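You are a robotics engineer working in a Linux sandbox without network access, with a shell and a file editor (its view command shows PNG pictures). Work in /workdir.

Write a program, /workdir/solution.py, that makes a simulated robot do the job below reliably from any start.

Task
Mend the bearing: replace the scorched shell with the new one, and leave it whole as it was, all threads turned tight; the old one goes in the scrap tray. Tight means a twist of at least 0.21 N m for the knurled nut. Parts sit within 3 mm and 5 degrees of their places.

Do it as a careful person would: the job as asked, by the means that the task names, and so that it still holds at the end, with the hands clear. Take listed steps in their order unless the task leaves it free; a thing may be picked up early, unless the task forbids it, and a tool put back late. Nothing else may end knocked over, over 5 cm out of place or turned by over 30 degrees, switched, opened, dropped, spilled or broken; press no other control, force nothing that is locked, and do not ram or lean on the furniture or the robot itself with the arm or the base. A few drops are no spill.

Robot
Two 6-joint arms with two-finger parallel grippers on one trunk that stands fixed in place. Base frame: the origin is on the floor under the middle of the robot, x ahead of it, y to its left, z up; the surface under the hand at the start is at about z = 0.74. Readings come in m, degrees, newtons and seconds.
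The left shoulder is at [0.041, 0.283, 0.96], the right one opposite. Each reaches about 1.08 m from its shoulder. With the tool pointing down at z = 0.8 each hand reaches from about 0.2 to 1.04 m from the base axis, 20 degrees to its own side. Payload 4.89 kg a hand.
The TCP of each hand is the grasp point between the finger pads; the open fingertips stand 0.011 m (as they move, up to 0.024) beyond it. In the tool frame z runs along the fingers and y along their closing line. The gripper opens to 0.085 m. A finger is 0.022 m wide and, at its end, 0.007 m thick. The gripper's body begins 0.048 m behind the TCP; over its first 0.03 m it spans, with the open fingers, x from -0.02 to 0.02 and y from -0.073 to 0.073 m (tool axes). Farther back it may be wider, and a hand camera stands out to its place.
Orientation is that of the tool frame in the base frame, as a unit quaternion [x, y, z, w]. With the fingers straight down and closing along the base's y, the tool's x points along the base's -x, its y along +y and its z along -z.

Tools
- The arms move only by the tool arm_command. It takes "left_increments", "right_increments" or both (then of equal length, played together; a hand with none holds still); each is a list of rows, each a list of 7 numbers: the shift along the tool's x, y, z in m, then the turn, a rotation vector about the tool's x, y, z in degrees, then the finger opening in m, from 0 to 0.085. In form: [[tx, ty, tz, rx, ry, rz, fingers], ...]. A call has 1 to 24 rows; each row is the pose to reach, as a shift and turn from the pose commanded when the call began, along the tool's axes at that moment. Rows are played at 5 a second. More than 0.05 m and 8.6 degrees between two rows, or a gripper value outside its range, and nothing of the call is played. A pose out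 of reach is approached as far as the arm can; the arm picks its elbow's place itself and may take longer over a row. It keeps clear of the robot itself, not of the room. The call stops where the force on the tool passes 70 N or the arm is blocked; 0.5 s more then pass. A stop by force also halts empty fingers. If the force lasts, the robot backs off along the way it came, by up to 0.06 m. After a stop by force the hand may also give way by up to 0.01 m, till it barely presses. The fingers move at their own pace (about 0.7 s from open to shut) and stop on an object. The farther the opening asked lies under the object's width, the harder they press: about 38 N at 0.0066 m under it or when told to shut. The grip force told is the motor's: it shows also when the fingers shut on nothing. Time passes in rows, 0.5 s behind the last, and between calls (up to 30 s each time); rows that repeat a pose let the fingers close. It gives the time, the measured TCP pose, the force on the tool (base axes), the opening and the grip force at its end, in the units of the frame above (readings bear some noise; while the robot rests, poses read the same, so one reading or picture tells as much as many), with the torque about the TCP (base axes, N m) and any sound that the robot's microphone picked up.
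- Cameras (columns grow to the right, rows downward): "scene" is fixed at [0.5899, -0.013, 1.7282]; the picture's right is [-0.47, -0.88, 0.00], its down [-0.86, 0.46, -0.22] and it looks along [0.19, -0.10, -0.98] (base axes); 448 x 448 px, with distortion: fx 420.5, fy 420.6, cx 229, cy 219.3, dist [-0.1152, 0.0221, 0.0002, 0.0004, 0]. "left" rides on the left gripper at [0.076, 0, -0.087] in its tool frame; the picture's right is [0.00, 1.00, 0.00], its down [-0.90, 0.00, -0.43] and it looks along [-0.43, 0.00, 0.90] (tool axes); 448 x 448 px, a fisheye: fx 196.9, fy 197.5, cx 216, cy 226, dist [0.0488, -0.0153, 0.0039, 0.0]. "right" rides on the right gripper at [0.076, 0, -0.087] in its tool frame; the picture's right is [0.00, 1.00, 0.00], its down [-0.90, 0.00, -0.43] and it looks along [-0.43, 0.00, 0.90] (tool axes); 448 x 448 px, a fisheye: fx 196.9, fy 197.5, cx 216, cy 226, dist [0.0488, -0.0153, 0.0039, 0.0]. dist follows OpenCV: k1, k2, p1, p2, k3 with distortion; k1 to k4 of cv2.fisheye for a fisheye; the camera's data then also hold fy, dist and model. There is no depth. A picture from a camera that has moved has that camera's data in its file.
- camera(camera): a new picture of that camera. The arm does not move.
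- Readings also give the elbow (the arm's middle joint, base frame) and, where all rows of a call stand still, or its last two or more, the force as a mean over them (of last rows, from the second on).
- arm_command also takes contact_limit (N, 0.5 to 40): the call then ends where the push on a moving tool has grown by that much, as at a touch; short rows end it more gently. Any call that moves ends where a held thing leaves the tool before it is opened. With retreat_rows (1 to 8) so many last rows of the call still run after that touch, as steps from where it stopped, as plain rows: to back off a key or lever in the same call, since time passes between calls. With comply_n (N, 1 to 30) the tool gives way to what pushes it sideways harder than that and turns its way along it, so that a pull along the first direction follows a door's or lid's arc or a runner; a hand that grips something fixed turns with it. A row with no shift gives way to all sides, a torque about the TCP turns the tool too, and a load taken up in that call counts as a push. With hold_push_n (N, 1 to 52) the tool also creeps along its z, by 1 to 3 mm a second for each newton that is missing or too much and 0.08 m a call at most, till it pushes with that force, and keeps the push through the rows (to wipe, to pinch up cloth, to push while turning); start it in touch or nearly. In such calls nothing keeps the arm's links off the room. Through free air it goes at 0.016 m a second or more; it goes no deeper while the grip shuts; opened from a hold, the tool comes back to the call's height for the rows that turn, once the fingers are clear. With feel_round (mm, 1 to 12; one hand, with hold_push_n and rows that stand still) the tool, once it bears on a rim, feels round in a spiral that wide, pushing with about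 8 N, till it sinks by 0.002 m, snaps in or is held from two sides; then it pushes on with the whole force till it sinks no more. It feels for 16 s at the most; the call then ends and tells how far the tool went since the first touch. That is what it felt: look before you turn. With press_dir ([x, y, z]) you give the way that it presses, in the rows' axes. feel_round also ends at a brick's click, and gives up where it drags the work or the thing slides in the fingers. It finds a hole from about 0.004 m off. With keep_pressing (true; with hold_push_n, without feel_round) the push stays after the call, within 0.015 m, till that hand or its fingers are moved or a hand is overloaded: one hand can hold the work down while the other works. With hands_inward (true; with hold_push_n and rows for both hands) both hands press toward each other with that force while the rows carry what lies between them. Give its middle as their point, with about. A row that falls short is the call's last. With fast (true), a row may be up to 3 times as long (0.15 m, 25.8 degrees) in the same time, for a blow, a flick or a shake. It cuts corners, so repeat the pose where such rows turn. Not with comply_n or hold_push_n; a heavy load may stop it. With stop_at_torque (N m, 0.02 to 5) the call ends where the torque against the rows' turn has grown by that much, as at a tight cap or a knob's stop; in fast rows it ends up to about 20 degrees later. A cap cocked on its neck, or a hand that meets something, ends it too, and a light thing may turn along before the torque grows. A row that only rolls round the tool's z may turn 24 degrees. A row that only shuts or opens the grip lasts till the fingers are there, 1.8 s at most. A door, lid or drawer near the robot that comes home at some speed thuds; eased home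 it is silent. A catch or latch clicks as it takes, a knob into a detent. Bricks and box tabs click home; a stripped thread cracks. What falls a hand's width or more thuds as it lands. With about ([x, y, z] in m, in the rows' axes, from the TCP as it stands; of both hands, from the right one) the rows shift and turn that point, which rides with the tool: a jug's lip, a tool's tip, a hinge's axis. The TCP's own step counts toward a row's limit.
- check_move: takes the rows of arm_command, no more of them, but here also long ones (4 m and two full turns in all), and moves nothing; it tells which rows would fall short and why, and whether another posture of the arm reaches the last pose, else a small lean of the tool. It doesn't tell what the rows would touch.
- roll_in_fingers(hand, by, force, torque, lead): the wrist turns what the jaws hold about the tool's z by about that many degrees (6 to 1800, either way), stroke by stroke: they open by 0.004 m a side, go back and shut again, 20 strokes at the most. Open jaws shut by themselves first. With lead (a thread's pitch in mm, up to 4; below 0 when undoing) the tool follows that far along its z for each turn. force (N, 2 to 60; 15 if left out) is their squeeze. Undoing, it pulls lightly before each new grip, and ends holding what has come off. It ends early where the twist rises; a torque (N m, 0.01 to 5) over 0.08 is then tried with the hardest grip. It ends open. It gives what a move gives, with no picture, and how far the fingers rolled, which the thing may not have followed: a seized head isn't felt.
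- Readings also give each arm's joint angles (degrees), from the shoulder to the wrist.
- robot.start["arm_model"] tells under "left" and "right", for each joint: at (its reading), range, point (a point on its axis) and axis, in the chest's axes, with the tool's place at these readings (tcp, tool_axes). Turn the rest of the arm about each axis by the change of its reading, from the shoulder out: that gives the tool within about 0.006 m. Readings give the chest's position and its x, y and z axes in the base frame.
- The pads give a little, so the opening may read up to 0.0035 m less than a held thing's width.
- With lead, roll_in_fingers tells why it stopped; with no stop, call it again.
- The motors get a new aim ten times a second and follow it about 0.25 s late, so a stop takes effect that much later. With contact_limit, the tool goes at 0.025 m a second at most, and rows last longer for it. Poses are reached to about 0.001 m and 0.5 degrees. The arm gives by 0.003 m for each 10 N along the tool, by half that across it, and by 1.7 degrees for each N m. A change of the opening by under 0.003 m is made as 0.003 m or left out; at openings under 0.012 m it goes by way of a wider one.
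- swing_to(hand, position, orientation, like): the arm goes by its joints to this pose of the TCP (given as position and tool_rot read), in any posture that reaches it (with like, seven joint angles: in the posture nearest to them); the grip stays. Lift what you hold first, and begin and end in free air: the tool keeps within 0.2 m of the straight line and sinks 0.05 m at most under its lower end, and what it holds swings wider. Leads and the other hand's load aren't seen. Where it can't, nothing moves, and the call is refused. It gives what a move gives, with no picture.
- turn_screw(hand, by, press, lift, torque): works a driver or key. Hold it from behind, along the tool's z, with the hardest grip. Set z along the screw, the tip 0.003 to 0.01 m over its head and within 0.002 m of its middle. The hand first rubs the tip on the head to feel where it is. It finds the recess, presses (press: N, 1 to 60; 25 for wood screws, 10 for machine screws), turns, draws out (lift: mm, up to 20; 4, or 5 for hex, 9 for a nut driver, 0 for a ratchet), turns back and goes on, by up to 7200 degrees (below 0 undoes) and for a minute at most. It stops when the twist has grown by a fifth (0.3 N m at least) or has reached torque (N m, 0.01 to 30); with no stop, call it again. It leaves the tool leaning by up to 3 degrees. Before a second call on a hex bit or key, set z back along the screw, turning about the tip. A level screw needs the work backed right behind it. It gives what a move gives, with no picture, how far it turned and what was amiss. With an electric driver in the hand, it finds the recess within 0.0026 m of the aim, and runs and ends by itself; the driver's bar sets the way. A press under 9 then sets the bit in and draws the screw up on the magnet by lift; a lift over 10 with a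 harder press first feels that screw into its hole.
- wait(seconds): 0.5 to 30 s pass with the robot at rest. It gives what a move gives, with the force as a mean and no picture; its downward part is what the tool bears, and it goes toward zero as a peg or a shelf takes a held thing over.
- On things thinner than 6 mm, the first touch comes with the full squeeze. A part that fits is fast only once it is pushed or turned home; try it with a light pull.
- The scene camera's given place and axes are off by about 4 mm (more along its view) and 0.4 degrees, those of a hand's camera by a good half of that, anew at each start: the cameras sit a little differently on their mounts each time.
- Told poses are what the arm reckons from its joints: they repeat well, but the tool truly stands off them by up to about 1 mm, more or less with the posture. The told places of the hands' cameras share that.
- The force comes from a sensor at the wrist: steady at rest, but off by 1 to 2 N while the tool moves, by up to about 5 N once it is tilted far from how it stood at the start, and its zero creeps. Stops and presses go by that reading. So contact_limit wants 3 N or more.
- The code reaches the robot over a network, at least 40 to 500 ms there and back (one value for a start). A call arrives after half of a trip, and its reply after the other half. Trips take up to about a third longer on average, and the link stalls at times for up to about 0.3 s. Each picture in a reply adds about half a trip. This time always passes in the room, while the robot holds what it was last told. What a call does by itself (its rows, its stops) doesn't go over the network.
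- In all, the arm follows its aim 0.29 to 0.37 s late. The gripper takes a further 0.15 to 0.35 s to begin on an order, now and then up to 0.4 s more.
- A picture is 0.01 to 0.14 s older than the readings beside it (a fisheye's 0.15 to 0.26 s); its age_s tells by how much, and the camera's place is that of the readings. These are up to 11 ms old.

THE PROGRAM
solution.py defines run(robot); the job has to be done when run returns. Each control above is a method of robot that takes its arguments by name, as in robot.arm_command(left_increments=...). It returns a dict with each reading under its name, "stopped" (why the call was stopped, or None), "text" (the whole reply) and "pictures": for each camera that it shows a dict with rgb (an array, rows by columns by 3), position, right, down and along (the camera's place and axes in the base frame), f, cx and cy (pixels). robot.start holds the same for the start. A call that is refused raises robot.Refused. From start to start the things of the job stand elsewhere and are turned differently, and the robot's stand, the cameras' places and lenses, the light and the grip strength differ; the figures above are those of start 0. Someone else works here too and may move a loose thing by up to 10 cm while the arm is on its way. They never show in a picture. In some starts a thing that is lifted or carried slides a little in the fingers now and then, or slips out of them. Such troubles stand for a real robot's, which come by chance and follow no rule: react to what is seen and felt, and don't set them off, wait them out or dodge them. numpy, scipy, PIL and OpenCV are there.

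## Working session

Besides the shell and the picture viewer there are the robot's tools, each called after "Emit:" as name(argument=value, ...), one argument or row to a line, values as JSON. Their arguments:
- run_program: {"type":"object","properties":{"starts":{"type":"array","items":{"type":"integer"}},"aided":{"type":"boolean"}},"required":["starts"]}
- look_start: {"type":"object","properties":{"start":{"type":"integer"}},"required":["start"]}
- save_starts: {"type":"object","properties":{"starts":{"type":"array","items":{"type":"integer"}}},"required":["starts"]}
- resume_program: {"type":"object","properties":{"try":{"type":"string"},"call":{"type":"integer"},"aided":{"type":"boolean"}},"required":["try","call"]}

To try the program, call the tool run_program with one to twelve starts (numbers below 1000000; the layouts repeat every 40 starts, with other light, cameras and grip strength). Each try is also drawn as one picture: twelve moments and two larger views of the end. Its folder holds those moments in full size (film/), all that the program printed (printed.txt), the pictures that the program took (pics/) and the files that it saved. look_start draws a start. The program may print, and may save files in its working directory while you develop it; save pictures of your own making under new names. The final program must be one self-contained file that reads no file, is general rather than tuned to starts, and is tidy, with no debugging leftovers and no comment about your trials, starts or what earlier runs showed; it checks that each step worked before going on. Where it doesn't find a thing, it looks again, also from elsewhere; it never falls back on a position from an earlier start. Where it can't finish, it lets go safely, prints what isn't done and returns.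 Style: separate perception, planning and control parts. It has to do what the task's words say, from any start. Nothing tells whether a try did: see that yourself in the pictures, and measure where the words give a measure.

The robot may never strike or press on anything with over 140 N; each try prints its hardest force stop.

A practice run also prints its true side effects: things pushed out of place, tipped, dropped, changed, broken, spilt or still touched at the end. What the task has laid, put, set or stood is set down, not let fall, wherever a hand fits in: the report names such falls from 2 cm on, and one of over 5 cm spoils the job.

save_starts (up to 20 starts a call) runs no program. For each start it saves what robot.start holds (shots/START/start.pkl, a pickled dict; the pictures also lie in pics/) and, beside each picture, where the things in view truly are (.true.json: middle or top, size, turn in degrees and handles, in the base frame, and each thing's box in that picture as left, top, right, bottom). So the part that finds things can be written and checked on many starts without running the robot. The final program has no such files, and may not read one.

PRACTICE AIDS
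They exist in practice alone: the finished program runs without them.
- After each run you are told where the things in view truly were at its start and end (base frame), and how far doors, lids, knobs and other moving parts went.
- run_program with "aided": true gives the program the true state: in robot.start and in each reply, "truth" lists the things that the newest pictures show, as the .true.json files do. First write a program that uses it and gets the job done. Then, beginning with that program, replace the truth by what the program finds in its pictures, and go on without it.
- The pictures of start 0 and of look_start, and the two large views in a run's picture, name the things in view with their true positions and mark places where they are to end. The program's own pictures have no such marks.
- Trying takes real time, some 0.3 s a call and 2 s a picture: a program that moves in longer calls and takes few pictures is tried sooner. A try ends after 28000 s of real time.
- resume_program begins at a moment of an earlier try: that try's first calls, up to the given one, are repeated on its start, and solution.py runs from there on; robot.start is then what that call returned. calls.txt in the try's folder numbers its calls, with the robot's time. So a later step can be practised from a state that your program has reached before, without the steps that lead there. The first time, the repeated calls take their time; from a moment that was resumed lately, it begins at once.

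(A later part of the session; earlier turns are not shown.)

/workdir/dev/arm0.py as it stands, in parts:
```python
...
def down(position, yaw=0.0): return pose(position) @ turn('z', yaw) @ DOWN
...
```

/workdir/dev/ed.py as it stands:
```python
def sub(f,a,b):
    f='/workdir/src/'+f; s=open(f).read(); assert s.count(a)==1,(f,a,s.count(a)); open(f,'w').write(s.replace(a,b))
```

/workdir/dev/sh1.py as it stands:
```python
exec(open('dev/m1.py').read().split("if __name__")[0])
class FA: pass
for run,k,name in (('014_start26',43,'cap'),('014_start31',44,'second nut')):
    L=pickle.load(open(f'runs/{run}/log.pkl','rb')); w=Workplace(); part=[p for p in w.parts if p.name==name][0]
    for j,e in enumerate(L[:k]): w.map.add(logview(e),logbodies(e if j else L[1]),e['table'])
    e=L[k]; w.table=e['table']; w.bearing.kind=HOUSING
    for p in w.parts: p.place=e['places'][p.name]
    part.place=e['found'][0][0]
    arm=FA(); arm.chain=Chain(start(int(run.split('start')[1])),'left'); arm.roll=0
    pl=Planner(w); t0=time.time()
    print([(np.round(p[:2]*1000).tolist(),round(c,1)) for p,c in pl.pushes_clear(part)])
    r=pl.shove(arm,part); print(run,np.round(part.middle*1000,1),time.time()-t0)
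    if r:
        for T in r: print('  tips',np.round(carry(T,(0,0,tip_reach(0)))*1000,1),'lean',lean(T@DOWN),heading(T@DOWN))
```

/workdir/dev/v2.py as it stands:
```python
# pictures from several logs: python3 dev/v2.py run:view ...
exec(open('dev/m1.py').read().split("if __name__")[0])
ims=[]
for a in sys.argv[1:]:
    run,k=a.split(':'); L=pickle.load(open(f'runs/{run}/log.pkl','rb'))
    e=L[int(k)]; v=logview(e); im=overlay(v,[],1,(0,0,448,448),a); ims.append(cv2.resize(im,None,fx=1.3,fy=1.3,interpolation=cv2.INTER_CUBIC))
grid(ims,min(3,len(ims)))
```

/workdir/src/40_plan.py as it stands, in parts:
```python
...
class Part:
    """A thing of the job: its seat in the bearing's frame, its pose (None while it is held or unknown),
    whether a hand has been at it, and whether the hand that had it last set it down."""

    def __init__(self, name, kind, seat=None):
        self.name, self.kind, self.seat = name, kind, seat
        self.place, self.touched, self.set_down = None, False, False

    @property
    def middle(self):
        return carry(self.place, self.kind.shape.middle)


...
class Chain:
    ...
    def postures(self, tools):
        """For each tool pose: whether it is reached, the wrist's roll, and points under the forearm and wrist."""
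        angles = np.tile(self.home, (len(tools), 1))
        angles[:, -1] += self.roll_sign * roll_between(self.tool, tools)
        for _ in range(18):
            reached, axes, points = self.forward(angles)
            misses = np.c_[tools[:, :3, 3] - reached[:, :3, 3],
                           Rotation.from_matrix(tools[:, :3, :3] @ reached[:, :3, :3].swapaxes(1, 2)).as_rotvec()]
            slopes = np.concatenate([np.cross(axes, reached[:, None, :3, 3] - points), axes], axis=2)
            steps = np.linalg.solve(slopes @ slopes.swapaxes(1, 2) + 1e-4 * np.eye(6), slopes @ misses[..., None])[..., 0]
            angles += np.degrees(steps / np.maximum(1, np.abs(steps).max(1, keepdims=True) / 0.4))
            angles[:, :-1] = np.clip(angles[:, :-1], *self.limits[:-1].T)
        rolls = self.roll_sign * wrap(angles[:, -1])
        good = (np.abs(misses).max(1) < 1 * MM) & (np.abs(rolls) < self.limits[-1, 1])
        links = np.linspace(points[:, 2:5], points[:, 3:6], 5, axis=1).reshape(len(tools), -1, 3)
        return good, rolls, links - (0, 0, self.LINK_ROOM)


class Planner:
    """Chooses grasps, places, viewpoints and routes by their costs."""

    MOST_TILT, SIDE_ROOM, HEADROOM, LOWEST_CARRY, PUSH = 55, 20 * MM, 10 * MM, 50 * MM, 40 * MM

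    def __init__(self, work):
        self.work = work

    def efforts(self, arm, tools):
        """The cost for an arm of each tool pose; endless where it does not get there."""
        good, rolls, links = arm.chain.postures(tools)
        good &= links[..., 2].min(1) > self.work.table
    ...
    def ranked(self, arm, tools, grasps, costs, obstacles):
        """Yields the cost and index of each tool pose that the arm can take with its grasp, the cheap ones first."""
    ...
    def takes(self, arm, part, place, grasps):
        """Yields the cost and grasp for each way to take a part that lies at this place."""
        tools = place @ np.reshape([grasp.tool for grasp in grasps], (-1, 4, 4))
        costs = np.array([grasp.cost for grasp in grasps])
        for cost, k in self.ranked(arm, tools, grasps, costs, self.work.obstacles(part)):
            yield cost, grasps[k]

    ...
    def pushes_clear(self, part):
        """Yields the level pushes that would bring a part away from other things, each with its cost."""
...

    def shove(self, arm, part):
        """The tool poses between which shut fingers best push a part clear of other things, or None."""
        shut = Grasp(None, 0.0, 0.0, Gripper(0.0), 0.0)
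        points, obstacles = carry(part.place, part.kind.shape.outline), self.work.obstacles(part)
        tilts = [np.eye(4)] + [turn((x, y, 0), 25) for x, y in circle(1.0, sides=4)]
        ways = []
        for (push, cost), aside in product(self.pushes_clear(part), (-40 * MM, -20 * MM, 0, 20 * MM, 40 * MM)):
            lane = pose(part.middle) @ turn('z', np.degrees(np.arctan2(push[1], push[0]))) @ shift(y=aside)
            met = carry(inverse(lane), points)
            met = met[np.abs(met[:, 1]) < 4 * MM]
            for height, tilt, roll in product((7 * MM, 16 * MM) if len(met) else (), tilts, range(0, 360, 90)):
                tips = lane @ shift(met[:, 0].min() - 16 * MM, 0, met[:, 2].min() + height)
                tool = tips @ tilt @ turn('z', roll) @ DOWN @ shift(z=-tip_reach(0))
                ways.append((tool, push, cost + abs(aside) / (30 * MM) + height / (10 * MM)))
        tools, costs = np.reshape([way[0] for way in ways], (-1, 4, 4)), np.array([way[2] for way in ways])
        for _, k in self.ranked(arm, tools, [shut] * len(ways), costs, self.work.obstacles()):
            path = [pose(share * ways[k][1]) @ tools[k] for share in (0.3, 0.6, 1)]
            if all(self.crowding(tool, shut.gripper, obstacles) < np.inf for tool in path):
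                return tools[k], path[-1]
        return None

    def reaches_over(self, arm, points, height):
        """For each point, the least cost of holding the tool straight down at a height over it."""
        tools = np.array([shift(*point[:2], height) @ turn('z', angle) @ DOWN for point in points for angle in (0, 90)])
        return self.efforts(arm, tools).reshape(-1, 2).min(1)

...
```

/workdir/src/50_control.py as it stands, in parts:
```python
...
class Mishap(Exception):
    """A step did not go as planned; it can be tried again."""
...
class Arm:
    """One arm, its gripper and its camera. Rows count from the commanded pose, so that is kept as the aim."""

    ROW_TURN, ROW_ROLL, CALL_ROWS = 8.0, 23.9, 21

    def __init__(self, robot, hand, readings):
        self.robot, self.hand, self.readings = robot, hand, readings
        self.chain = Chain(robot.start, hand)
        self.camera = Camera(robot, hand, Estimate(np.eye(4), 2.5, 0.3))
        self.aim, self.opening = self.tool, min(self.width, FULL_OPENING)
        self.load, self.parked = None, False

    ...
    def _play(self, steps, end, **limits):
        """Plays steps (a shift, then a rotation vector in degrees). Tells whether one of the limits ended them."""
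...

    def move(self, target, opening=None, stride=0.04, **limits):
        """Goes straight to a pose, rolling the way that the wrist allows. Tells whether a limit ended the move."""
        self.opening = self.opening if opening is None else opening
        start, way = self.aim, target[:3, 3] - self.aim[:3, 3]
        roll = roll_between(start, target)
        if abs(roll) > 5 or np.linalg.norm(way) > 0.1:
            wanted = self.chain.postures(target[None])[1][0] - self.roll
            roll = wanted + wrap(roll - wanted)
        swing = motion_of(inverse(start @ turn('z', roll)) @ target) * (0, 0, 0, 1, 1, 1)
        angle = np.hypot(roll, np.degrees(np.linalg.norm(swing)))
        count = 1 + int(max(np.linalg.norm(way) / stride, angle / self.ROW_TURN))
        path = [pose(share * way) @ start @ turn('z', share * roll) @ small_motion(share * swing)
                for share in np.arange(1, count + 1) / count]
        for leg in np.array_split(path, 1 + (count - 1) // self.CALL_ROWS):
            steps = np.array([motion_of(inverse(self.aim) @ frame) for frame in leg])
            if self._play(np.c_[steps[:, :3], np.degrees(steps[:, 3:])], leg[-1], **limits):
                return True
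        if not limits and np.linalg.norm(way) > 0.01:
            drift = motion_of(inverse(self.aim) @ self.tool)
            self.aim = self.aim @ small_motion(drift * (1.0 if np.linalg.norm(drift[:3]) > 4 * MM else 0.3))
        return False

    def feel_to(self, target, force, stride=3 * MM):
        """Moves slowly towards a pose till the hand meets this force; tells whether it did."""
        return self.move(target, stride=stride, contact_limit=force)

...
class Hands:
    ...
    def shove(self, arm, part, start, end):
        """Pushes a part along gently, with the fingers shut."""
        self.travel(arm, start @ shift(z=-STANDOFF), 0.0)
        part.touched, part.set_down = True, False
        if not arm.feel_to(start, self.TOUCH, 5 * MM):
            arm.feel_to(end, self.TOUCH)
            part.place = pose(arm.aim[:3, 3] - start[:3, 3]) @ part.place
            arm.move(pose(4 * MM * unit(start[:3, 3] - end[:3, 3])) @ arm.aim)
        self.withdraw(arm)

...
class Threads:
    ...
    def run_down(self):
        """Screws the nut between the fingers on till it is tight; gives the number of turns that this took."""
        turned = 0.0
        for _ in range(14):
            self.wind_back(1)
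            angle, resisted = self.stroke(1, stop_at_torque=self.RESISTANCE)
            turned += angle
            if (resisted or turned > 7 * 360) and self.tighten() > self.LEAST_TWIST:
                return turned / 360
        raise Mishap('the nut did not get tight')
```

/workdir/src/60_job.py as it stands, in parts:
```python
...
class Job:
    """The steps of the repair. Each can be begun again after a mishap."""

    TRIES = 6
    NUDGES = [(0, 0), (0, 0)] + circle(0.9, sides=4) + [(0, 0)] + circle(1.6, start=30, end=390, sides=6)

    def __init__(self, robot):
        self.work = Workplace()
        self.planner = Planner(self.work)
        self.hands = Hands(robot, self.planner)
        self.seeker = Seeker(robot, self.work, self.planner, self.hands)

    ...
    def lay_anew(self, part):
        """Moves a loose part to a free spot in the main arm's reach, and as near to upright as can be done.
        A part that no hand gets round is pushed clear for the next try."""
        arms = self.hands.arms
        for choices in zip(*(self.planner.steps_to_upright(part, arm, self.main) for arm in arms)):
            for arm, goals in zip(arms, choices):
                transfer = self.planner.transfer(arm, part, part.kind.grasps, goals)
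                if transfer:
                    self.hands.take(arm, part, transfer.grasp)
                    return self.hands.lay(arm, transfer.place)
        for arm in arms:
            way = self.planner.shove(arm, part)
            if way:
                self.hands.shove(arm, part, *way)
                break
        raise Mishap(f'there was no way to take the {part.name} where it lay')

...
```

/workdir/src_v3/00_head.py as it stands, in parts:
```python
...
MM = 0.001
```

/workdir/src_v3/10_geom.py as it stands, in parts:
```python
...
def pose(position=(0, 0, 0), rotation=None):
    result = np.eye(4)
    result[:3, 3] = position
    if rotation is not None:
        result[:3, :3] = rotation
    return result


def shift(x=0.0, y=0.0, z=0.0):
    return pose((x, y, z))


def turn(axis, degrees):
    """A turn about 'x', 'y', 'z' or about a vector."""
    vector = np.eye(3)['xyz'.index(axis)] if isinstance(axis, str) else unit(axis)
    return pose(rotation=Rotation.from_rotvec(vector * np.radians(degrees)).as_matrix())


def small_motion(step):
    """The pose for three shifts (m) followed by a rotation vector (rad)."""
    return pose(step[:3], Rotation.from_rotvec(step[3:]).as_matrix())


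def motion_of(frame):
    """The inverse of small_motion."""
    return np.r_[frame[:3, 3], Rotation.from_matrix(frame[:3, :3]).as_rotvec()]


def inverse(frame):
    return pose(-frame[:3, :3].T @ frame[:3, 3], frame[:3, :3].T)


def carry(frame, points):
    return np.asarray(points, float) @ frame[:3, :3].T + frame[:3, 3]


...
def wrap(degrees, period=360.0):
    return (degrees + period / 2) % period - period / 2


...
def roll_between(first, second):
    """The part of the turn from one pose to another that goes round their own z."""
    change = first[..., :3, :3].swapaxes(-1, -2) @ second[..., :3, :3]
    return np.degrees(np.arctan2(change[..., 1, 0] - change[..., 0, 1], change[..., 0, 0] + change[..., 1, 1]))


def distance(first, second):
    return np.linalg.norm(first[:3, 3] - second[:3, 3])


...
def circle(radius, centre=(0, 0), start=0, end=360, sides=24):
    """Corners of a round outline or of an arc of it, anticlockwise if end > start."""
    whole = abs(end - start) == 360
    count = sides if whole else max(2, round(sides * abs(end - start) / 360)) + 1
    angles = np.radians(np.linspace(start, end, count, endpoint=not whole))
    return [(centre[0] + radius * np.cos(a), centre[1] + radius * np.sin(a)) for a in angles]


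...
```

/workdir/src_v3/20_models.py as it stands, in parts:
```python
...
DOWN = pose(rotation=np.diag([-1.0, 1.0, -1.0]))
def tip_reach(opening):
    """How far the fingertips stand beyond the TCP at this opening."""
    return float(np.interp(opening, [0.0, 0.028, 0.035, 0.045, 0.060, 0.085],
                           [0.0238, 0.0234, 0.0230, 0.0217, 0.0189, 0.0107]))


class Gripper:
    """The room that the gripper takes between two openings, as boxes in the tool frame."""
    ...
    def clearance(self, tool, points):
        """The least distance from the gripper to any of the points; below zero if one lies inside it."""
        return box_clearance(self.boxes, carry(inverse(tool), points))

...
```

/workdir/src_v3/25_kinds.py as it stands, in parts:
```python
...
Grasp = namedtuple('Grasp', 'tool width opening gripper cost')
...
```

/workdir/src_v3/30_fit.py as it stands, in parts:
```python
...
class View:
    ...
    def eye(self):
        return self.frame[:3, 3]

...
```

```bash
cd /workdir; cat > /tmp/e.py <<'EOF'
exec(open('dev/ed.py').read())
s=open('src/40_plan.py').read()
a=s.index('    def shove(self, arm, part):'); b=s.index('    def reaches_over')
s=s[:a]+'''    def shoves(self, part):
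        """Yields the first tool pose, the push and the cost for each way to push a part clear with shut fingers."""
        points = carry(part.place, part.kind.shape.outline)
        tilts = [np.eye(4)] + [turn((x, y, 0), 25) for x, y in circle(1.0, sides=4)]
        for (push, cost), aside in product(self.pushes_clear(part), np.arange(-45, 46, 15) * MM):
            lane = pose(part.middle) @ turn('z', np.degrees(np.arctan2(push[1], push[0]))) @ shift(y=aside)
            met = carry(inverse(lane), points)
            met = met[np.abs(met[:, 1]) < 3 * MM]
            for height, tilt, roll in product((7 * MM, 16 * MM) if len(met) else (), tilts, range(0, 360, 90)):
                tips = lane @ shift(met[:, 0].min() - 20 * MM, 0, met[:, 2].min() + height)
                tool = tips @ tilt @ turn('z', roll) @ DOWN @ shift(z=-tip_reach(0))
                yield tool, push, cost + abs(aside) / (30 * MM) + height / (10 * MM)

    def best_shove(self, arm, part):
        """The tool poses at the start and end of the best push of a part that has not been tried yet, or None."""
        ways = [way for way in self.shoves(part) if all(distance(way[0], tried) > 20 * MM for tried in part.shoves)]
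        tools, costs = np.reshape([way[0] for way in ways], (-1, 4, 4)), np.array([way[2] for way in ways])
        shut, obstacles = Grasp(None, 0.0, 0.0, Gripper(0.0), 0.0), self.work.obstacles(part)
        for _, k in self.ranked(arm, tools, [shut] * len(ways), costs, self.work.obstacles()):
            path = [pose(share * ways[k][1]) @ tools[k] for share in (0, 0.3, 0.6, 1)]
            if all(shut.gripper.clearance(tool, obstacles) > 4 * MM for tool in path):
                return path[0], path[-1]
        return None

'''+s[b:]
open('src/40_plan.py','w').write(s)
sub('40_plan.py','LOWEST_CARRY, PUSH = 55, 20 * MM, 10 * MM, 50 * MM, 40 * MM','LOWEST_CARRY, PUSH = 55, 20 * MM, 10 * MM, 50 * MM, 45 * MM')
sub('40_plan.py','''    whether a hand has been at it, and whether the hand that had it last set it down."""''','''    whether a hand has been at it, whether the hand that had it last set it down, and where it was pushed from."""''')
sub('40_plan.py','''self.place, self.touched, self.set_down = None, False, False''','''self.place, self.touched, self.set_down, self.shoves = None, False, False, []''')
sub('50_control.py','''        part.touched, part.set_down = True, False
''','''        part.touched, part.set_down = True, False
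        part.shoves.append(start)
''')
sub('60_job.py','self.planner.shove(arm, part)','self.planner.best_shove(arm, part)')
EOF
python3 /tmp/e.py; sed -i 's/pl.shove(/pl.best_shove(/' dev/sh1.py; python3 dev/sh1.py; dev/mk.sh dev/resume.py
```

```text
[([45.0, 0.0], np.float64(5.5)), ([39.0, 22.0], np.float64(5.7)), ([23.0, 39.0], np.float64(7.0)), ([0.0, 45.0], np.float64(10.7)), ([-0.0, -45.0], np.float64(13.4)), ([23.0, -39.0], np.float64(9.7)), ([39.0, -23.0], np.float64(6.7))]
014_start26 [876.9  22.3 758.8] 8.22738766670227
  tips [832.4  82.6 764.9] lean 0.0 -30.00000000000003
  tips [871.4  60.1 764.9] lean 0.0 -30.00000000000003
[([0.0, 45.0], np.float64(6.6)), ([-22.0, 39.0], np.float64(4.5)), ([-39.0, 22.0], np.float64(4.4)), ([-45.0, 0.0], np.float64(4.9)), ([-39.0, -23.0], np.float64(6.3)), ([-23.0, -39.0], np.float64(9.5))]
014_start31 [742.8  14.2 752.1] 6.672493934631348
  tips [761.3  42.2 752.7] lean 25.000000000000018 -59.999999999999986
  tips [722.3  19.7 752.7] lean 25.000000000000018 -59.999999999999986
import 4.6s
2135 solution.py
```

Emit:
resume_program(
  try="014_start26",
  call=336,
  aided=true,
)

```text
start 26: the program crashed; ended at 1493 s after 197 calls; force stops 0; side effects: none; picture: runs/016_start26/film.png
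truly, at the start (base frame, m): new shell middle [0.754, -0.252, 0.761], turned 107.0 degrees; bearing cap middle [0.81, -0.01, 0.808], turned -90.0 degrees; knurled nut middle [0.81, 0.032, 0.824], turned -90.0 degrees; knurled nut middle [0.81, -0.052, 0.824], turned -90.0 degrees; scorched shell middle [0.81, -0.01, 0.8], turned -90.0 degrees; scrap tray top [0.78, 0.175, 0.744], turned -90.0 degrees; parts board middle [0.754, -0.172, 0.747], turned -103.0 degrees; scrap tray middle [0.78, 0.175, 0.756], turned -90.0 degrees
truly, at the end (base frame, m): new shell middle [0.81, -0.01, 0.8], turned 90.0 degrees; bearing cap middle [0.891, 0.008, 0.759], turned -44.0 degrees; knurled nut middle [0.737, 0.092, 0.748], turned -3.0 degrees; knurled nut middle [0.705, 0.05, 0.748], turned 29.0 degrees; scorched shell middle [0.779, 0.179, 0.758], turned -92.0 degrees; scrap tray top [0.78, 0.179, 0.744], turned -92.0 degrees; scrap tray middle [0.78, 0.179, 0.756], turned -92.0 degrees; leaflet middle [1.088, -0.032, 0.873], turned -104.0 degrees; parts board middle [0.754, -0.172, 0.747], turned -103.0 degrees
Trying again: there was no way to take the cap where it lay.
Trying again: there was no way to take the cap where it lay.
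Trying again: there was no way to take the cap where it lay.
Trying again: there was no way to take the cap where it lay.
Trying again: there was no way to take the cap where it lay.
Trying again: there was no way to take the cap where it lay.
Traceback (most recent call last):
  File "solution.py", line 2133, in run
    job.persist(step, *arguments); print('Done:', name)
    ~~~~~~~~~~~^^^^^^^^^^^^^^^^^^
  File "solution.py", line 1823, in persist
    raise Unfinished('it failed too often')
<run_path>.Unfinished: it failed too often
```

```bash
cd /workdir; grep "sighting\|contact\|Trying" runs/016_start26/trace.txt | cut -c1-170 | head -70; python3 dev/v2.py 016_start26:3 016_start26:-2 016_start26:-1
```

```text
  sighting cap 0.49F mid [879.3, 23.5, 758.6] h122 l107 ['[0.877, 0.022, 0.759] y-57 t119'] next ['0.36'] (4.7s)
  sighting cap 0.68F mid [877.0, 22.3, 758.7] h123 l118 ['[0.877, 0.022, 0.759] y-57 t119'] next ['0.35'] (6.2s)
    #10 932.3 l n9 [832.5 82.4 780.5] h60.1 l0.3 j6 75 F[0.2, 0.7, -0.6] Mz0.04 w0.0 g27 {'contact': 5.0}  
    #11 934.3 l n15 [841.8 76.7 781.2] h60.1 l0.3 j6 75 F[-0.1, 0.3, -1.1] Mz0.03 w0.0 g27 {'contact': 5.0} stopped in row 6 (left hand): CONTACT; the commanded p 
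Trying again: there was no way to take the cap where it lay.
  sighting cap 0.56F mid [878.9, 16.8, 757.7] h120 l109 ['[0.879, 0.016, 0.759] y-60 t110'] next ['0.36'] (3.8s)
  sighting cap 0.66F mid [878.7, 16.6, 758.5] h120 l110 ['[0.879, 0.016, 0.759] y-60 t110'] next ['0.54'] (5.6s)
    #24 982.0 l n9 [863.7 87.0 770.2] h179.9 l0.2 j6 -166 F[0.2, 0.5, 0.0] Mz0.04 w0.0 g23 {'contact': 5.0}  
    #25 985.0 l n16 [864.2 62.7 770.9] h179.9 l0.3 j6 -165 F[0.7, 1.6, -0.6] Mz0.03 w0.0 g23 {'contact': 5.0} stopped in row 11 (left hand): CONTACT; the commanded  
Trying again: there was no way to take the cap where it lay.
  sighting cap 0.64F mid [882.4, -1.0, 757.2] h123 l107 ['[0.883, -0.001, 0.759] y-57 t108'] next ['0.51'] (3.5s)
  sighting cap 0.68F mid [882.4, -0.8, 757.6] h123 l108 ['[0.883, -0.001, 0.759] y-57 t108'] next ['0.55'] (5.2s)
    #38 1030.3 l n10 [838.1 59.5 785.8] h59.7 l0.2 j6 76 F[-0.4, 0.4, -0.3] Mz0.03 w0.0 g23 {'contact': 5.0}  
    #39 1032.3 l n15 [847.5 54.0 785.5] h59.7 l0.2 j6 76 F[0.3, 0.7, -1.1] Mz0.02 w0.0 g22 {'contact': 5.0} stopped in row 6 (left hand): CONTACT; the commanded p 
Trying again: there was no way to take the cap where it lay.
  sighting cap 0.51F mid [885.3, -0.3, 757.3] h120 l99 ['[0.883, -0.002, 0.759] y-59 t109'] next ['0.39'] (3.3s)
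  sighting cap 0.66F mid [882.8, -1.6, 758.6] h121 l108 ['[0.883, -0.002, 0.759] y-59 t109'] next ['0.48'] (5.1s)
    #53 1089.8 r n10 [867.0 -63.1 773.6] h-59.7 l0.1 j6 75 F[0.2, -0.2, 0.4] Mz0.01 w0.0 g29 {'contact': 5.0}  
    #54 1091.9 r n15 [879.1 -56.1 774.1] h-59.7 l0.0 j6 75 F[0.1, 0.1, -0.1] Mz0.01 w0.0 g29 {'contact': 5.0} stopped in row 7 (right hand): CONTACT; the commanded  
Trying again: there was no way to take the cap where it lay.
  sighting cap 0.44L mid [889.1, 3.3, 757.7] h124 l90 ['[0.885, 0.001, 0.759] y-54 t106'] next ['0.35'] (3.3s)
  sighting cap 0.56F mid [885.9, 1.8, 758.6] h126 l101 ['[0.885, 0.001, 0.759] y-54 t106'] next ['0.40'] (5.4s)
  sighting cap 0.71F mid [884.6, 1.5, 759.4] h126 l107 ['[0.885, 0.001, 0.759] y-54 t106'] next ['0.57'] (5.6s)
    #73 1164.1 r n9 [892.3 -75.0 775.0] h59.8 l0.4 j6 -46 F[0.7, -1.1, 0.6] Mz0.01 w0.0 g29 {'contact': 5.0}  
    #74 1167.4 r n15 [907.9 -47.1 774.3] h59.7 l0.4 j6 -44 F[0.0, -1.8, -0.2] Mz0.00 w0.0 g29 {'contact': 5.0}  [('right hand out of reach, approached as far as the arm c
Trying again: there was no way to take the cap where it lay.
  sighting cap 0.31L mid [892.5, 17.2, 757.7] h139 l90 ['[0.889, 0.014, 0.759] y-40 t108'] next [] (3.8s)
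  sighting cap 0.40L mid [892.0, 18.1, 757.7] h140 l90 ['[0.889, 0.014, 0.759] y-40 t108'] next ['0.28'] (4.1s)
  sighting cap 0.41L mid [892.1, 18.3, 757.7] h141 l90 ['[0.889, 0.014, 0.759] y-40 t108'] next ['0.33'] (5.4s)
  sighting cap 0.39L mid [893.1, 18.1, 757.7] h142 l90 ['[0.889, 0.014, 0.759] y-40 t108'] next ['0.33'] (4.0s)
  sighting cap 0.42L mid [891.9, 18.0, 757.7] h139 l90 ['[0.889, 0.014, 0.759] y-40 t108'] next ['0.34'] (4.6s)
  sighting cap 0.36L mid [892.0, 18.1, 757.7] h139 l90 ['[0.889, 0.014, 0.759] y-40 t108'] next ['0.28'] (6.1s)
  sighting cap 0.31L mid [892.1, 17.9, 757.7] h139 l90 ['[0.889, 0.014, 0.759] y-40 t108'] next ['0.30'] (5.3s)
  sighting cap 0.34L mid [892.4, 18.2, 757.7] h141 l90 ['[0.889, 0.014, 0.759] y-40 t108'] next ['0.31'] (5.3s)
  sighting cap none ['[0.889, 0.014, 0.759] y-40 t108'] (0.0s)
  sighting cap none ['[0.889, 0.014, 0.759] y-40 t108'] (0.0s)
  sighting cap none ['[0.889, 0.014, 0.759] y-40 t108'] (0.1s)
  sighting cap 0.36L mid [895.3, 13.9, 757.7] h140 l90 ['[0.889, 0.014, 0.759] y-40 t108'] next ['0.36'] (3.9s)
  sighting cap 0.49L mid [892.4, 18.2, 757.7] h141 l90 ['[0.889, 0.014, 0.759] y-40 t108'] next ['0.40'] (5.2s)
  sighting cap 0.38L mid [892.1, 18.3, 757.7] h141 l90 ['[0.889, 0.014, 0.759] y-40 t108'] next ['0.28'] (5.6s)
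  sighting cap 0.34L mid [887.8, 14.5, 758.7] h140 l128 ['[0.889, 0.014, 0.759] y-40 t108'] next ['0.32'] (6.1s)
  sighting cap none ['[0.889, 0.014, 0.759] y-40 t108'] (0.0s)
  sighting cap 0.43L mid [891.6, 18.2, 757.7] h139 l90 ['[0.889, 0.014, 0.759] y-40 t108'] next ['0.35'] (3.4s)
  sighting cap 0.38L mid [891.7, 18.2, 757.7] h139 l90 ['[0.889, 0.014, 0.759] y-40 t108'] next ['0.31'] (5.8s)
  sighting cap 0.73F mid [888.9, 14.9, 759.5] h141 l107 ['[0.889, 0.014, 0.759] y-40 t108'] next ['0.32'] (5.4s)
    #193 1487.8 l n10 [880.7 59.2 770.1] h-150.1 l24.8 j6 -137 F[0.2, 0.2, -0.1] Mz0.00 w0.0 g23 {'contact': 5.0}  
    #194 1490.4 l n15 [891.4 41.2 770.8] h-150.1 l24.8 j6 -136 F[0.0, 0.7, -0.6] Mz-0.03 w0.0 g23 {'contact': 5.0} stopped in row 9 (left hand): CONTACT; the commanded p 
Trying again: there was no way to take the cap where it lay.
```

View /workdir/view/a.png

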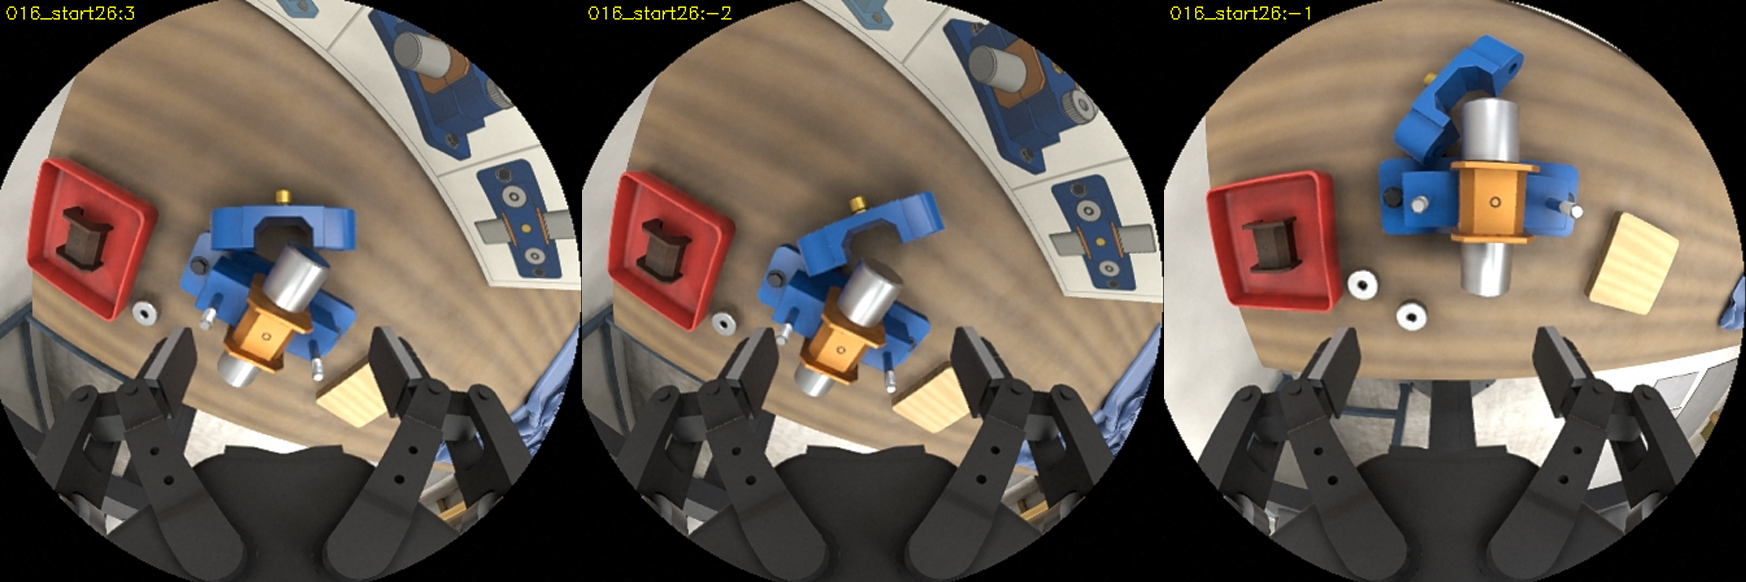

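```bash
cd /workdir; cat > /tmp/e.py <<'EOF'
exec(open('dev/ed.py').read())
sub('50_control.py','''            arm.feel_to(end, self.TOUCH)
''','''            arm.feel_to(end, 3 * self.TOUCH, 2 * MM)
''')
sub('40_plan.py','50 * MM, 45 * MM','50 * MM, 55 * MM')
EOF
python3 /tmp/e.py; dev/mk.sh dev/resume.py
```

```text
import 3.1s
2135 solution.py
```

Emit:
resume_program(
  try="014_start26",
  call=336,
  aided=true,
)

```text
start 26: the program crashed; ended at 1111 s after 71 calls; force stops 0; side effects: none; picture: runs/017_start26/film.png
truly, at the start (base frame, m): new shell middle [0.754, -0.252, 0.761], turned 107.0 degrees; bearing cap middle [0.81, -0.01, 0.808], turned -90.0 degrees; knurled nut middle [0.81, 0.032, 0.824], turned -90.0 degrees; knurled nut middle [0.81, -0.052, 0.824], turned -90.0 degrees; scorched shell middle [0.81, -0.01, 0.8], turned -90.0 degrees; scrap tray top [0.78, 0.175, 0.744], turned -90.0 degrees; parts board middle [0.754, -0.172, 0.747], turned -103.0 degrees; scrap tray middle [0.78, 0.175, 0.756], turned -90.0 degrees
truly, at the end (base frame, m): new shell middle [0.81, -0.01, 0.8], turned 90.0 degrees; bearing cap middle [0.905, 0.013, 0.758], turned -25.0 degrees; knurled nut middle [0.737, 0.092, 0.748], turned -3.0 degrees; knurled nut middle [0.705, 0.05, 0.748], turned 29.0 degrees; scorched shell middle [0.779, 0.179, 0.758], turned -92.0 degrees; scrap tray top [0.78, 0.179, 0.744], turned -92.0 degrees; scrap tray middle [0.78, 0.179, 0.756], turned -92.0 degrees; leaflet middle [1.088, -0.032, 0.873], turned -104.0 degrees; parts board middle [0.754, -0.172, 0.747], turned -103.0 degrees
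Trying again: there was no way to take the cap where it lay.
Trying again: there was no way to take the cap where it lay.
Trying again: there was no way to take the cap where it lay.
Trying again: a move was refused (row 1 steps farther than a row can; nothing moved).
Trying again: a move was refused (row 1 steps farther than a row can; nothing moved).
Trying again: a move was refused (row 1 steps farther than a row can; nothing moved).
Traceback (most recent call last):
  File "solution.py", line 2133, in run
    job.persist(step, *arguments); print('Done:', name)
    ~~~~~~~~~~~^^^^^^^^^^^^^^^^^^
  File "solution.py", line 1823, in persist
    raise Unfinished('it failed too often')
<run_path>.Unfinished: it failed too often
```

```bash
cd /workdir; grep -v "joint fit\|  view\|cap None" runs/017_start26/trace.txt | cut -c1-200 | tail -62; tail -5 runs/017_start26/calls.txt | cut -c1-600
```

```text
    #1 892.1 l n1 [842.2 1.5 870.4] h-150.1 l0.1 j6 -131 F[0.3, 0.3, -0.5] Mz0.02 w85.2 g0   
  sighting cap 0.48F mid [879.4, 23.5, 758.7] h122 l107 ['[0.877, 0.022, 0.759] y-57 t119'] next ['0.35'] (4.5s)
    #4 902.6 l n16 [861.1 33.4 870.3] h-26.2 l0.2 j6 -9 F[-0.1, 0.3, -0.2] Mz0.02 w85.2 g0   
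    #5 906.5 l n15 [879.0 62.7 869.8] h90.2 l0.4 j6 105 F[0.2, -1.0, -0.2] Mz0.03 w85.2 g0   
  sighting cap 0.69F mid [876.8, 22.4, 758.5] h123 l118 ['[0.877, 0.022, 0.759] y-57 t119'] next ['0.43'] (6.7s)
    #8 927.1 l n4 [831.9 83.1 860.8] h60.0 l0.2 j6 74 F[-0.1, 0.3, -0.1] Mz0.02 w85.2 g0   
    #9 928.9 l n1 [831.9 82.8 825.3] h60.1 l0.1 j6 74 F[0.1, 0.7, 0.0] Mz0.02 w0.0 g27   
    #10 931.6 l n9 [831.9 82.8 780.9] h60.1 l0.1 j6 74 F[-0.3, 1.0, 0.0] Mz0.03 w0.0 g26 {'contact': 5.0}  
    #11 935.3 l n14 [855.6 68.5 780.5] h60.1 l0.1 j6 75 F[-1.0, 2.1, 0.9] Mz0.03 w0.0 g27 {'contact': 15.0}  
    #12 939.0 l n14 [879.2 56.0 781.0] h60.1 l0.2 j6 76 F[-1.0, 3.4, 0.5] Mz0.00 w0.0 g27 {'contact': 15.0}  
    #13 940.1 l n1 [876.1 56.9 780.3] h60.1 l0.1 j6 75 F[-0.2, 1.3, -1.0] Mz0.03 w0.0 g27   
    #14 941.8 l n4 [876.4 56.9 825.5] h60.1 l0.1 j6 75 F[0.1, 0.2, -1.3] Mz0.01 w0.0 g27   
Trying again: there was no way to take the cap where it lay.
    #15 943.1 l n1 [876.4 56.9 860.2] h60.1 l0.0 j6 75 F[0.0, 0.4, -0.5] Mz0.00 w0.0 g27   
    #16 945.6 l n8 [889.3 55.8 869.7] h120.0 l0.2 j6 135 F[-0.3, 0.3, -1.2] Mz0.00 w84.8 g0   
  sighting cap 0.70L mid [887.9, -11.3, 757.7] h102 l90 ['[0.888, -0.011, 0.758] y-78 t90'] next ['0.57'] (1.9s)
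    #19 950.5 l n1 [867.8 23.7 870.9] h119.9 l0.0 j6 138 F[0.2, 0.8, 0.1] Mz0.00 w84.8 g0   
  sighting cap 0.77L mid [887.9, -11.0, 757.7] h102 l90 ['[0.888, -0.011, 0.758] y-78 t90'] next ['0.62'] (2.5s)
    #22 967.1 l n1 [867.6 23.6 879.0] h119.9 l0.2 j6 137 F[0.4, 0.4, -1.5] Mz0.00 w84.8 g0   
    #23 969.9 l n4 [834.7 -93.1 879.3] h119.9 l25.0 j6 148 F[0.0, 1.7, 0.1] Mz-0.05 w84.8 g0   
    #24 972.6 l n2 [834.2 -94.3 822.3] h119.9 l24.8 j6 148 F[-0.3, 1.1, -0.2] Mz-0.04 w0.0 g28   
    #25 975.5 l n10 [850.6 -84.8 781.7] h119.9 l24.9 j6 147 F[-0.4, 1.6, 0.2] Mz-0.06 w0.0 g28 {'contact': 5.0}  
    #26 979.2 l n14 [873.6 -71.7 782.8] h119.9 l25.0 j6 146 F[-2.3, -0.4, 2.5] Mz-0.03 w0.0 g29 {'contact': 15.0}  
    #27 982.2 l n14 [888.5 -63.0 784.2] h120.0 l25.1 j6 145 F[0.7, -0.1, 5.0] Mz-0.03 w0.0 g29 {'contact': 15.0} stopped in row 11 (left hand): CONTACT; the commanded  
    #28 983.3 l n1 [884.8 -64.6 780.5] h120.0 l25.0 j6 145 F[-0.2, 1.3, -0.1] Mz-0.05 w0.0 g29   
    #29 984.8 l n3 [868.2 -74.5 821.1] h119.9 l25.0 j6 146 F[0.3, 0.7, -0.6] Mz0.01 w0.0 g29   
Trying again: there was no way to take the cap where it lay.
    #30 986.1 l n2 [868.1 -74.6 876.3] h119.9 l25.0 j6 146 F[0.2, 1.0, -0.5] Mz-0.02 w0.0 g29   
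    #31 988.7 l n4 [890.1 70.0 875.7] h119.8 l0.1 j6 134 F[-0.2, 0.5, -0.1] Mz0.01 w0.0 g29   
    #32 991.4 l n1 [889.9 70.8 870.5] h120.2 l0.1 j6 134 F[-0.2, 0.5, -0.5] Mz0.02 w85.2 g0   
  sighting cap 0.67L mid [894.2, -1.3, 757.7] h122 l90 ['[0.895, -0.001, 0.758] y-59 t90'] next ['0.51'] (3.4s)
    #35 997.9 l n2 [874.1 34.1 870.7] h120.2 l0.1 j6 137 F[-0.1, 0.5, -0.6] Mz0.02 w85.2 g0   
  sighting cap 0.74L mid [894.2, -1.2, 757.7] h122 l90 ['[0.895, -0.001, 0.758] y-59 t90'] next ['0.53'] (3.2s)
    #38 1015.4 l n1 [874.3 33.0 878.7] h120.2 l0.1 j6 137 F[-0.2, 0.4, -1.2] Mz0.02 w85.2 g0   
    #39 1017.1 l n4 [855.8 -75.3 879.5] h120.2 l24.9 j6 147 F[0.3, 1.6, 0.0] Mz-0.05 w85.2 g0   
    #40 1019.0 l n2 [855.7 -75.8 822.5] h119.9 l24.9 j6 146 F[-0.2, 1.7, -0.1] Mz-0.05 w0.0 g29   
    #41 1021.9 l n10 [872.4 -65.8 781.5] h119.8 l25.1 j6 145 F[-0.2, 0.5, 0.3] Mz-0.01 w0.0 g28 {'contact': 5.0}  
    #42 1025.6 l n14 [896.1 -51.6 781.5] h119.8 l25.1 j6 144 F[-0.8, 0.2, 0.2] Mz-0.07 w0.0 g29 {'contact': 15.0}  
    #43 1029.3 l n14 [919.5 -38.3 782.5] h119.9 l25.1 j6 142 F[-0.4, 0.7, 0.6] Mz-0.03 w0.0 g29 {'contact': 15.0}  
    #44 1030.6 l n1 [916.7 -40.1 781.8] h119.8 l25.1 j6 142 F[-0.3, 1.5, -0.3] Mz-0.06 w0.0 g29   
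    #45 1032.1 l n3 [900.3 -49.4 822.3] h119.8 l25.1 j6 144 F[0.4, 1.4, -0.2] Mz-0.04 w0.0 g29   
Trying again: there was no way to take the cap where it lay.
    #46 1033.5 l n2 [899.6 -49.3 864.7] h119.8 l25.1 j6 144 F[0.9, 1.3, -0.5] Mz-0.02 w0.0 g29   
    #47 1035.4 l n5 [880.8 60.9 870.8] h150.2 l0.1 j6 165 F[0.0, 0.8, -0.1] Mz0.01 w85.2 g0   
  sighting cap 0.69L mid [904.5, 13.4, 757.7] h155 l90 ['[0.905, 0.013, 0.758] y-25 t90'] next ['0.44'] (1.7s)
    #50 1040.8 l n4 [884.6 48.1 870.8] h119.8 l0.3 j6 136 F[0.1, 1.0, -0.1] Mz0.01 w85.2 g0   
  sighting cap 0.74L mid [904.6, 13.4, 757.7] h156 l90 ['[0.905, 0.013, 0.758] y-25 t90'] next ['0.48'] (3.2s)
    #53 1056.1 l n19 [886.7 30.0 867.1] h61.0 l4.9 j6 76 F[0.1, 1.0, -0.5] Mz0.02 w85.2 g0   [('left hand out of reach, approached as far as the arm can', 'row 8 (row 8: joint 3 at its end (1 is at th
Trying again: a move was refused (row 1 steps farther than a row can; nothing moved).
    #54 1059.0 l n8 [884.1 48.4 870.2] h119.7 l0.3 j6 136 F[-0.2, 0.7, -0.7] Mz0.02 w85.2 g0   
  sighting cap 0.78L mid [904.3, 13.4, 757.7] h156 l90 ['[0.905, 0.013, 0.758] y-25 t90'] next ['0.53'] (1.7s)
    #57 1065.0 l n3 [834.5 134.3 870.2] h119.7 l0.3 j6 130 F[0.2, 0.4, -1.1] Mz0.02 w85.2 g0   
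  sighting cap 0.76L mid [904.8, 13.5, 757.7] h155 l90 ['[0.905, 0.013, 0.758] y-25 t90'] next ['0.49'] (3.0s)
    #60 1082.5 l n19 [860.3 65.5 867.1] h5.2 l9.2 j6 19 F[-0.4, 0.7, -0.6] Mz0.03 w85.2 g0   [('left hand out of reach, approached as far as the arm can', 'row 15 (row 15: joint 3 at its end (1 is at 
Trying again: a move was refused (row 1 steps farther than a row can; nothing moved).
    #61 1087.6 l n15 [884.6 49.3 870.2] h120.5 l0.3 j6 136 F[-0.2, 1.1, -0.7] Mz0.01 w85.2 g0   
  sighting cap 0.80L mid [904.6, 13.1, 757.7] h156 l90 ['[0.905, 0.013, 0.758] y-25 t90'] next ['0.54'] (1.7s)
    #64 1093.5 l n3 [834.2 134.5 870.0] h120.1 l0.1 j6 131 F[0.0, 0.6, -0.5] Mz0.03 w85.2 g0   
  sighting cap 0.76L mid [904.9, 13.3, 757.7] h155 l90 ['[0.905, 0.013, 0.758] y-25 t90'] next ['0.49'] (3.1s)
    #67 1110.6 l n19 [860.3 66.3 867.1] h5.6 l9.4 j6 20 F[0.3, 0.6, -0.2] Mz0.04 w85.2 g0   [('left hand out of reach, approached as far as the arm can', 'row 15 (row 15: joint 3 at its end (1 is at t
Trying again: a move was refused (row 1 steps farther than a row can; nothing moved).
400 1089.2 s camera
401 1093.5 s arm_command
402 1094.8 s wait
403 1095.1 s camera
404 1110.6 s arm_command
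```

```bash
cd /workdir; cat > /tmp/e.py <<'EOF'
exec(open('dev/ed.py').read())
s=open('src/50_control.py').read()
a=s.index('    def move(self, target'); b=s.index('    def feel_to')
s=s[:a]+'''    def _path(self, target, stride):
        """The poses, a row apart, on the straight way to a target; the tool rolls the way that the wrist allows."""
        start, way = self.aim, target[:3, 3] - self.aim[:3, 3]
        roll = roll_between(start, target)
        if abs(roll) > 5 or np.linalg.norm(way) > 0.1:
            wanted = self.chain.postures(target[None])[1][0] - self.roll
            roll = wanted + wrap(roll - wanted)
        swing = motion_of(inverse(start) @ target @ turn('z', -roll)) * (0, 0, 0, 1, 1, 1)
        angle = np.hypot(roll, np.degrees(np.linalg.norm(swing)))
        count = 1 + int(max(np.linalg.norm(way) / stride, angle / self.ROW_TURN))
        return [pose(share * way) @ start @ small_motion(share * swing) @ turn('z', share * roll)
                for share in np.arange(1, count + 1) / count]

    def move(self, target, opening=None, stride=0.04, **limits):
        """Goes straight to a pose, in as many calls as it takes. Tells whether a limit ended the move."""
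        self.opening = self.opening if opening is None else opening
        length = distance(self.aim, target)
        for _ in range(self.MOST_CALLS):
            path = self._path(target, stride)
            leg, *later = np.array_split(path, 1 + (len(path) - 1) // self.CALL_ROWS)
            steps = np.array([motion_of(inverse(self.aim) @ frame) for frame in leg])
            if self._play(np.c_[steps[:, :3], np.degrees(steps[:, 3:])], leg[-1], **limits):
                return True
            if not later:
                break
        else:
            raise Mishap(f'the {self.hand} arm did not get where it should')
        if not limits and length > 0.01:
            drift = motion_of(inverse(self.aim) @ self.tool)
            self.aim = self.aim @ small_motion(drift * (1.0 if np.linalg.norm(drift[:3]) > 4 * MM else 0.3))
        return False

'''+s[b:]
open('src/50_control.py','w').write(s)
sub('50_control.py','ROW_TURN, ROW_ROLL, CALL_ROWS = 8.0, 23.9, 21','ROW_TURN, ROW_ROLL, CALL_ROWS, MOST_CALLS = 8.0, 23.9, 21, 8')
sub('60_job.py','TRIES = 6','TRIES = 10')
sub('50_control.py','for _ in range(14):','for _ in range(18):')
EOF
python3 /tmp/e.py; sed -i '/^Job.TRIES/d' dev/drop.py; dev/mk.sh dev/resume.py
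```

```text
import 4.2s
2145 solution.py
```

Emit:
resume_program(
  try="014_start26",
  call=336,
  aided=true,
)

```text
start 26: the program ran to its end; ended at 1242 s after 127 calls; force stops 0; side effects: none; picture: runs/018_start26/film.png
truly, at the start (base frame, m): new shell middle [0.754, -0.252, 0.761], turned 107.0 degrees; bearing cap middle [0.81, -0.01, 0.808], turned -90.0 degrees; knurled nut middle [0.81, 0.032, 0.824], turned -90.0 degrees; knurled nut middle [0.81, -0.052, 0.824], turned -90.0 degrees; scorched shell middle [0.81, -0.01, 0.8], turned -90.0 degrees; scrap tray top [0.78, 0.175, 0.744], turned -90.0 degrees; parts board middle [0.754, -0.172, 0.747], turned -103.0 degrees; scrap tray middle [0.78, 0.175, 0.756], turned -90.0 degrees
truly, at the end (base frame, m): new shell middle [0.81, -0.01, 0.8], turned 90.0 degrees; bearing cap middle [0.811, -0.01, 0.808], turned -90.0 degrees; knurled nut middle [0.737, 0.092, 0.748], turned -3.0 degrees; knurled nut middle [0.705, 0.05, 0.748], turned 29.0 degrees; scorched shell middle [0.779, 0.179, 0.758], turned -92.0 degrees; scrap tray top [0.78, 0.179, 0.744], turned -92.0 degrees
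Trying again: there was no way to take the cap where it lay.
Trying again: there was no way to take the cap where it lay.
Trying again: there was no way to take the cap where it lay.
Trying again: there was no way to take the cap where it lay.
Trying again: there was no way to take the cap where it lay.
Trying again: the cap slipped out of the fingers.
```

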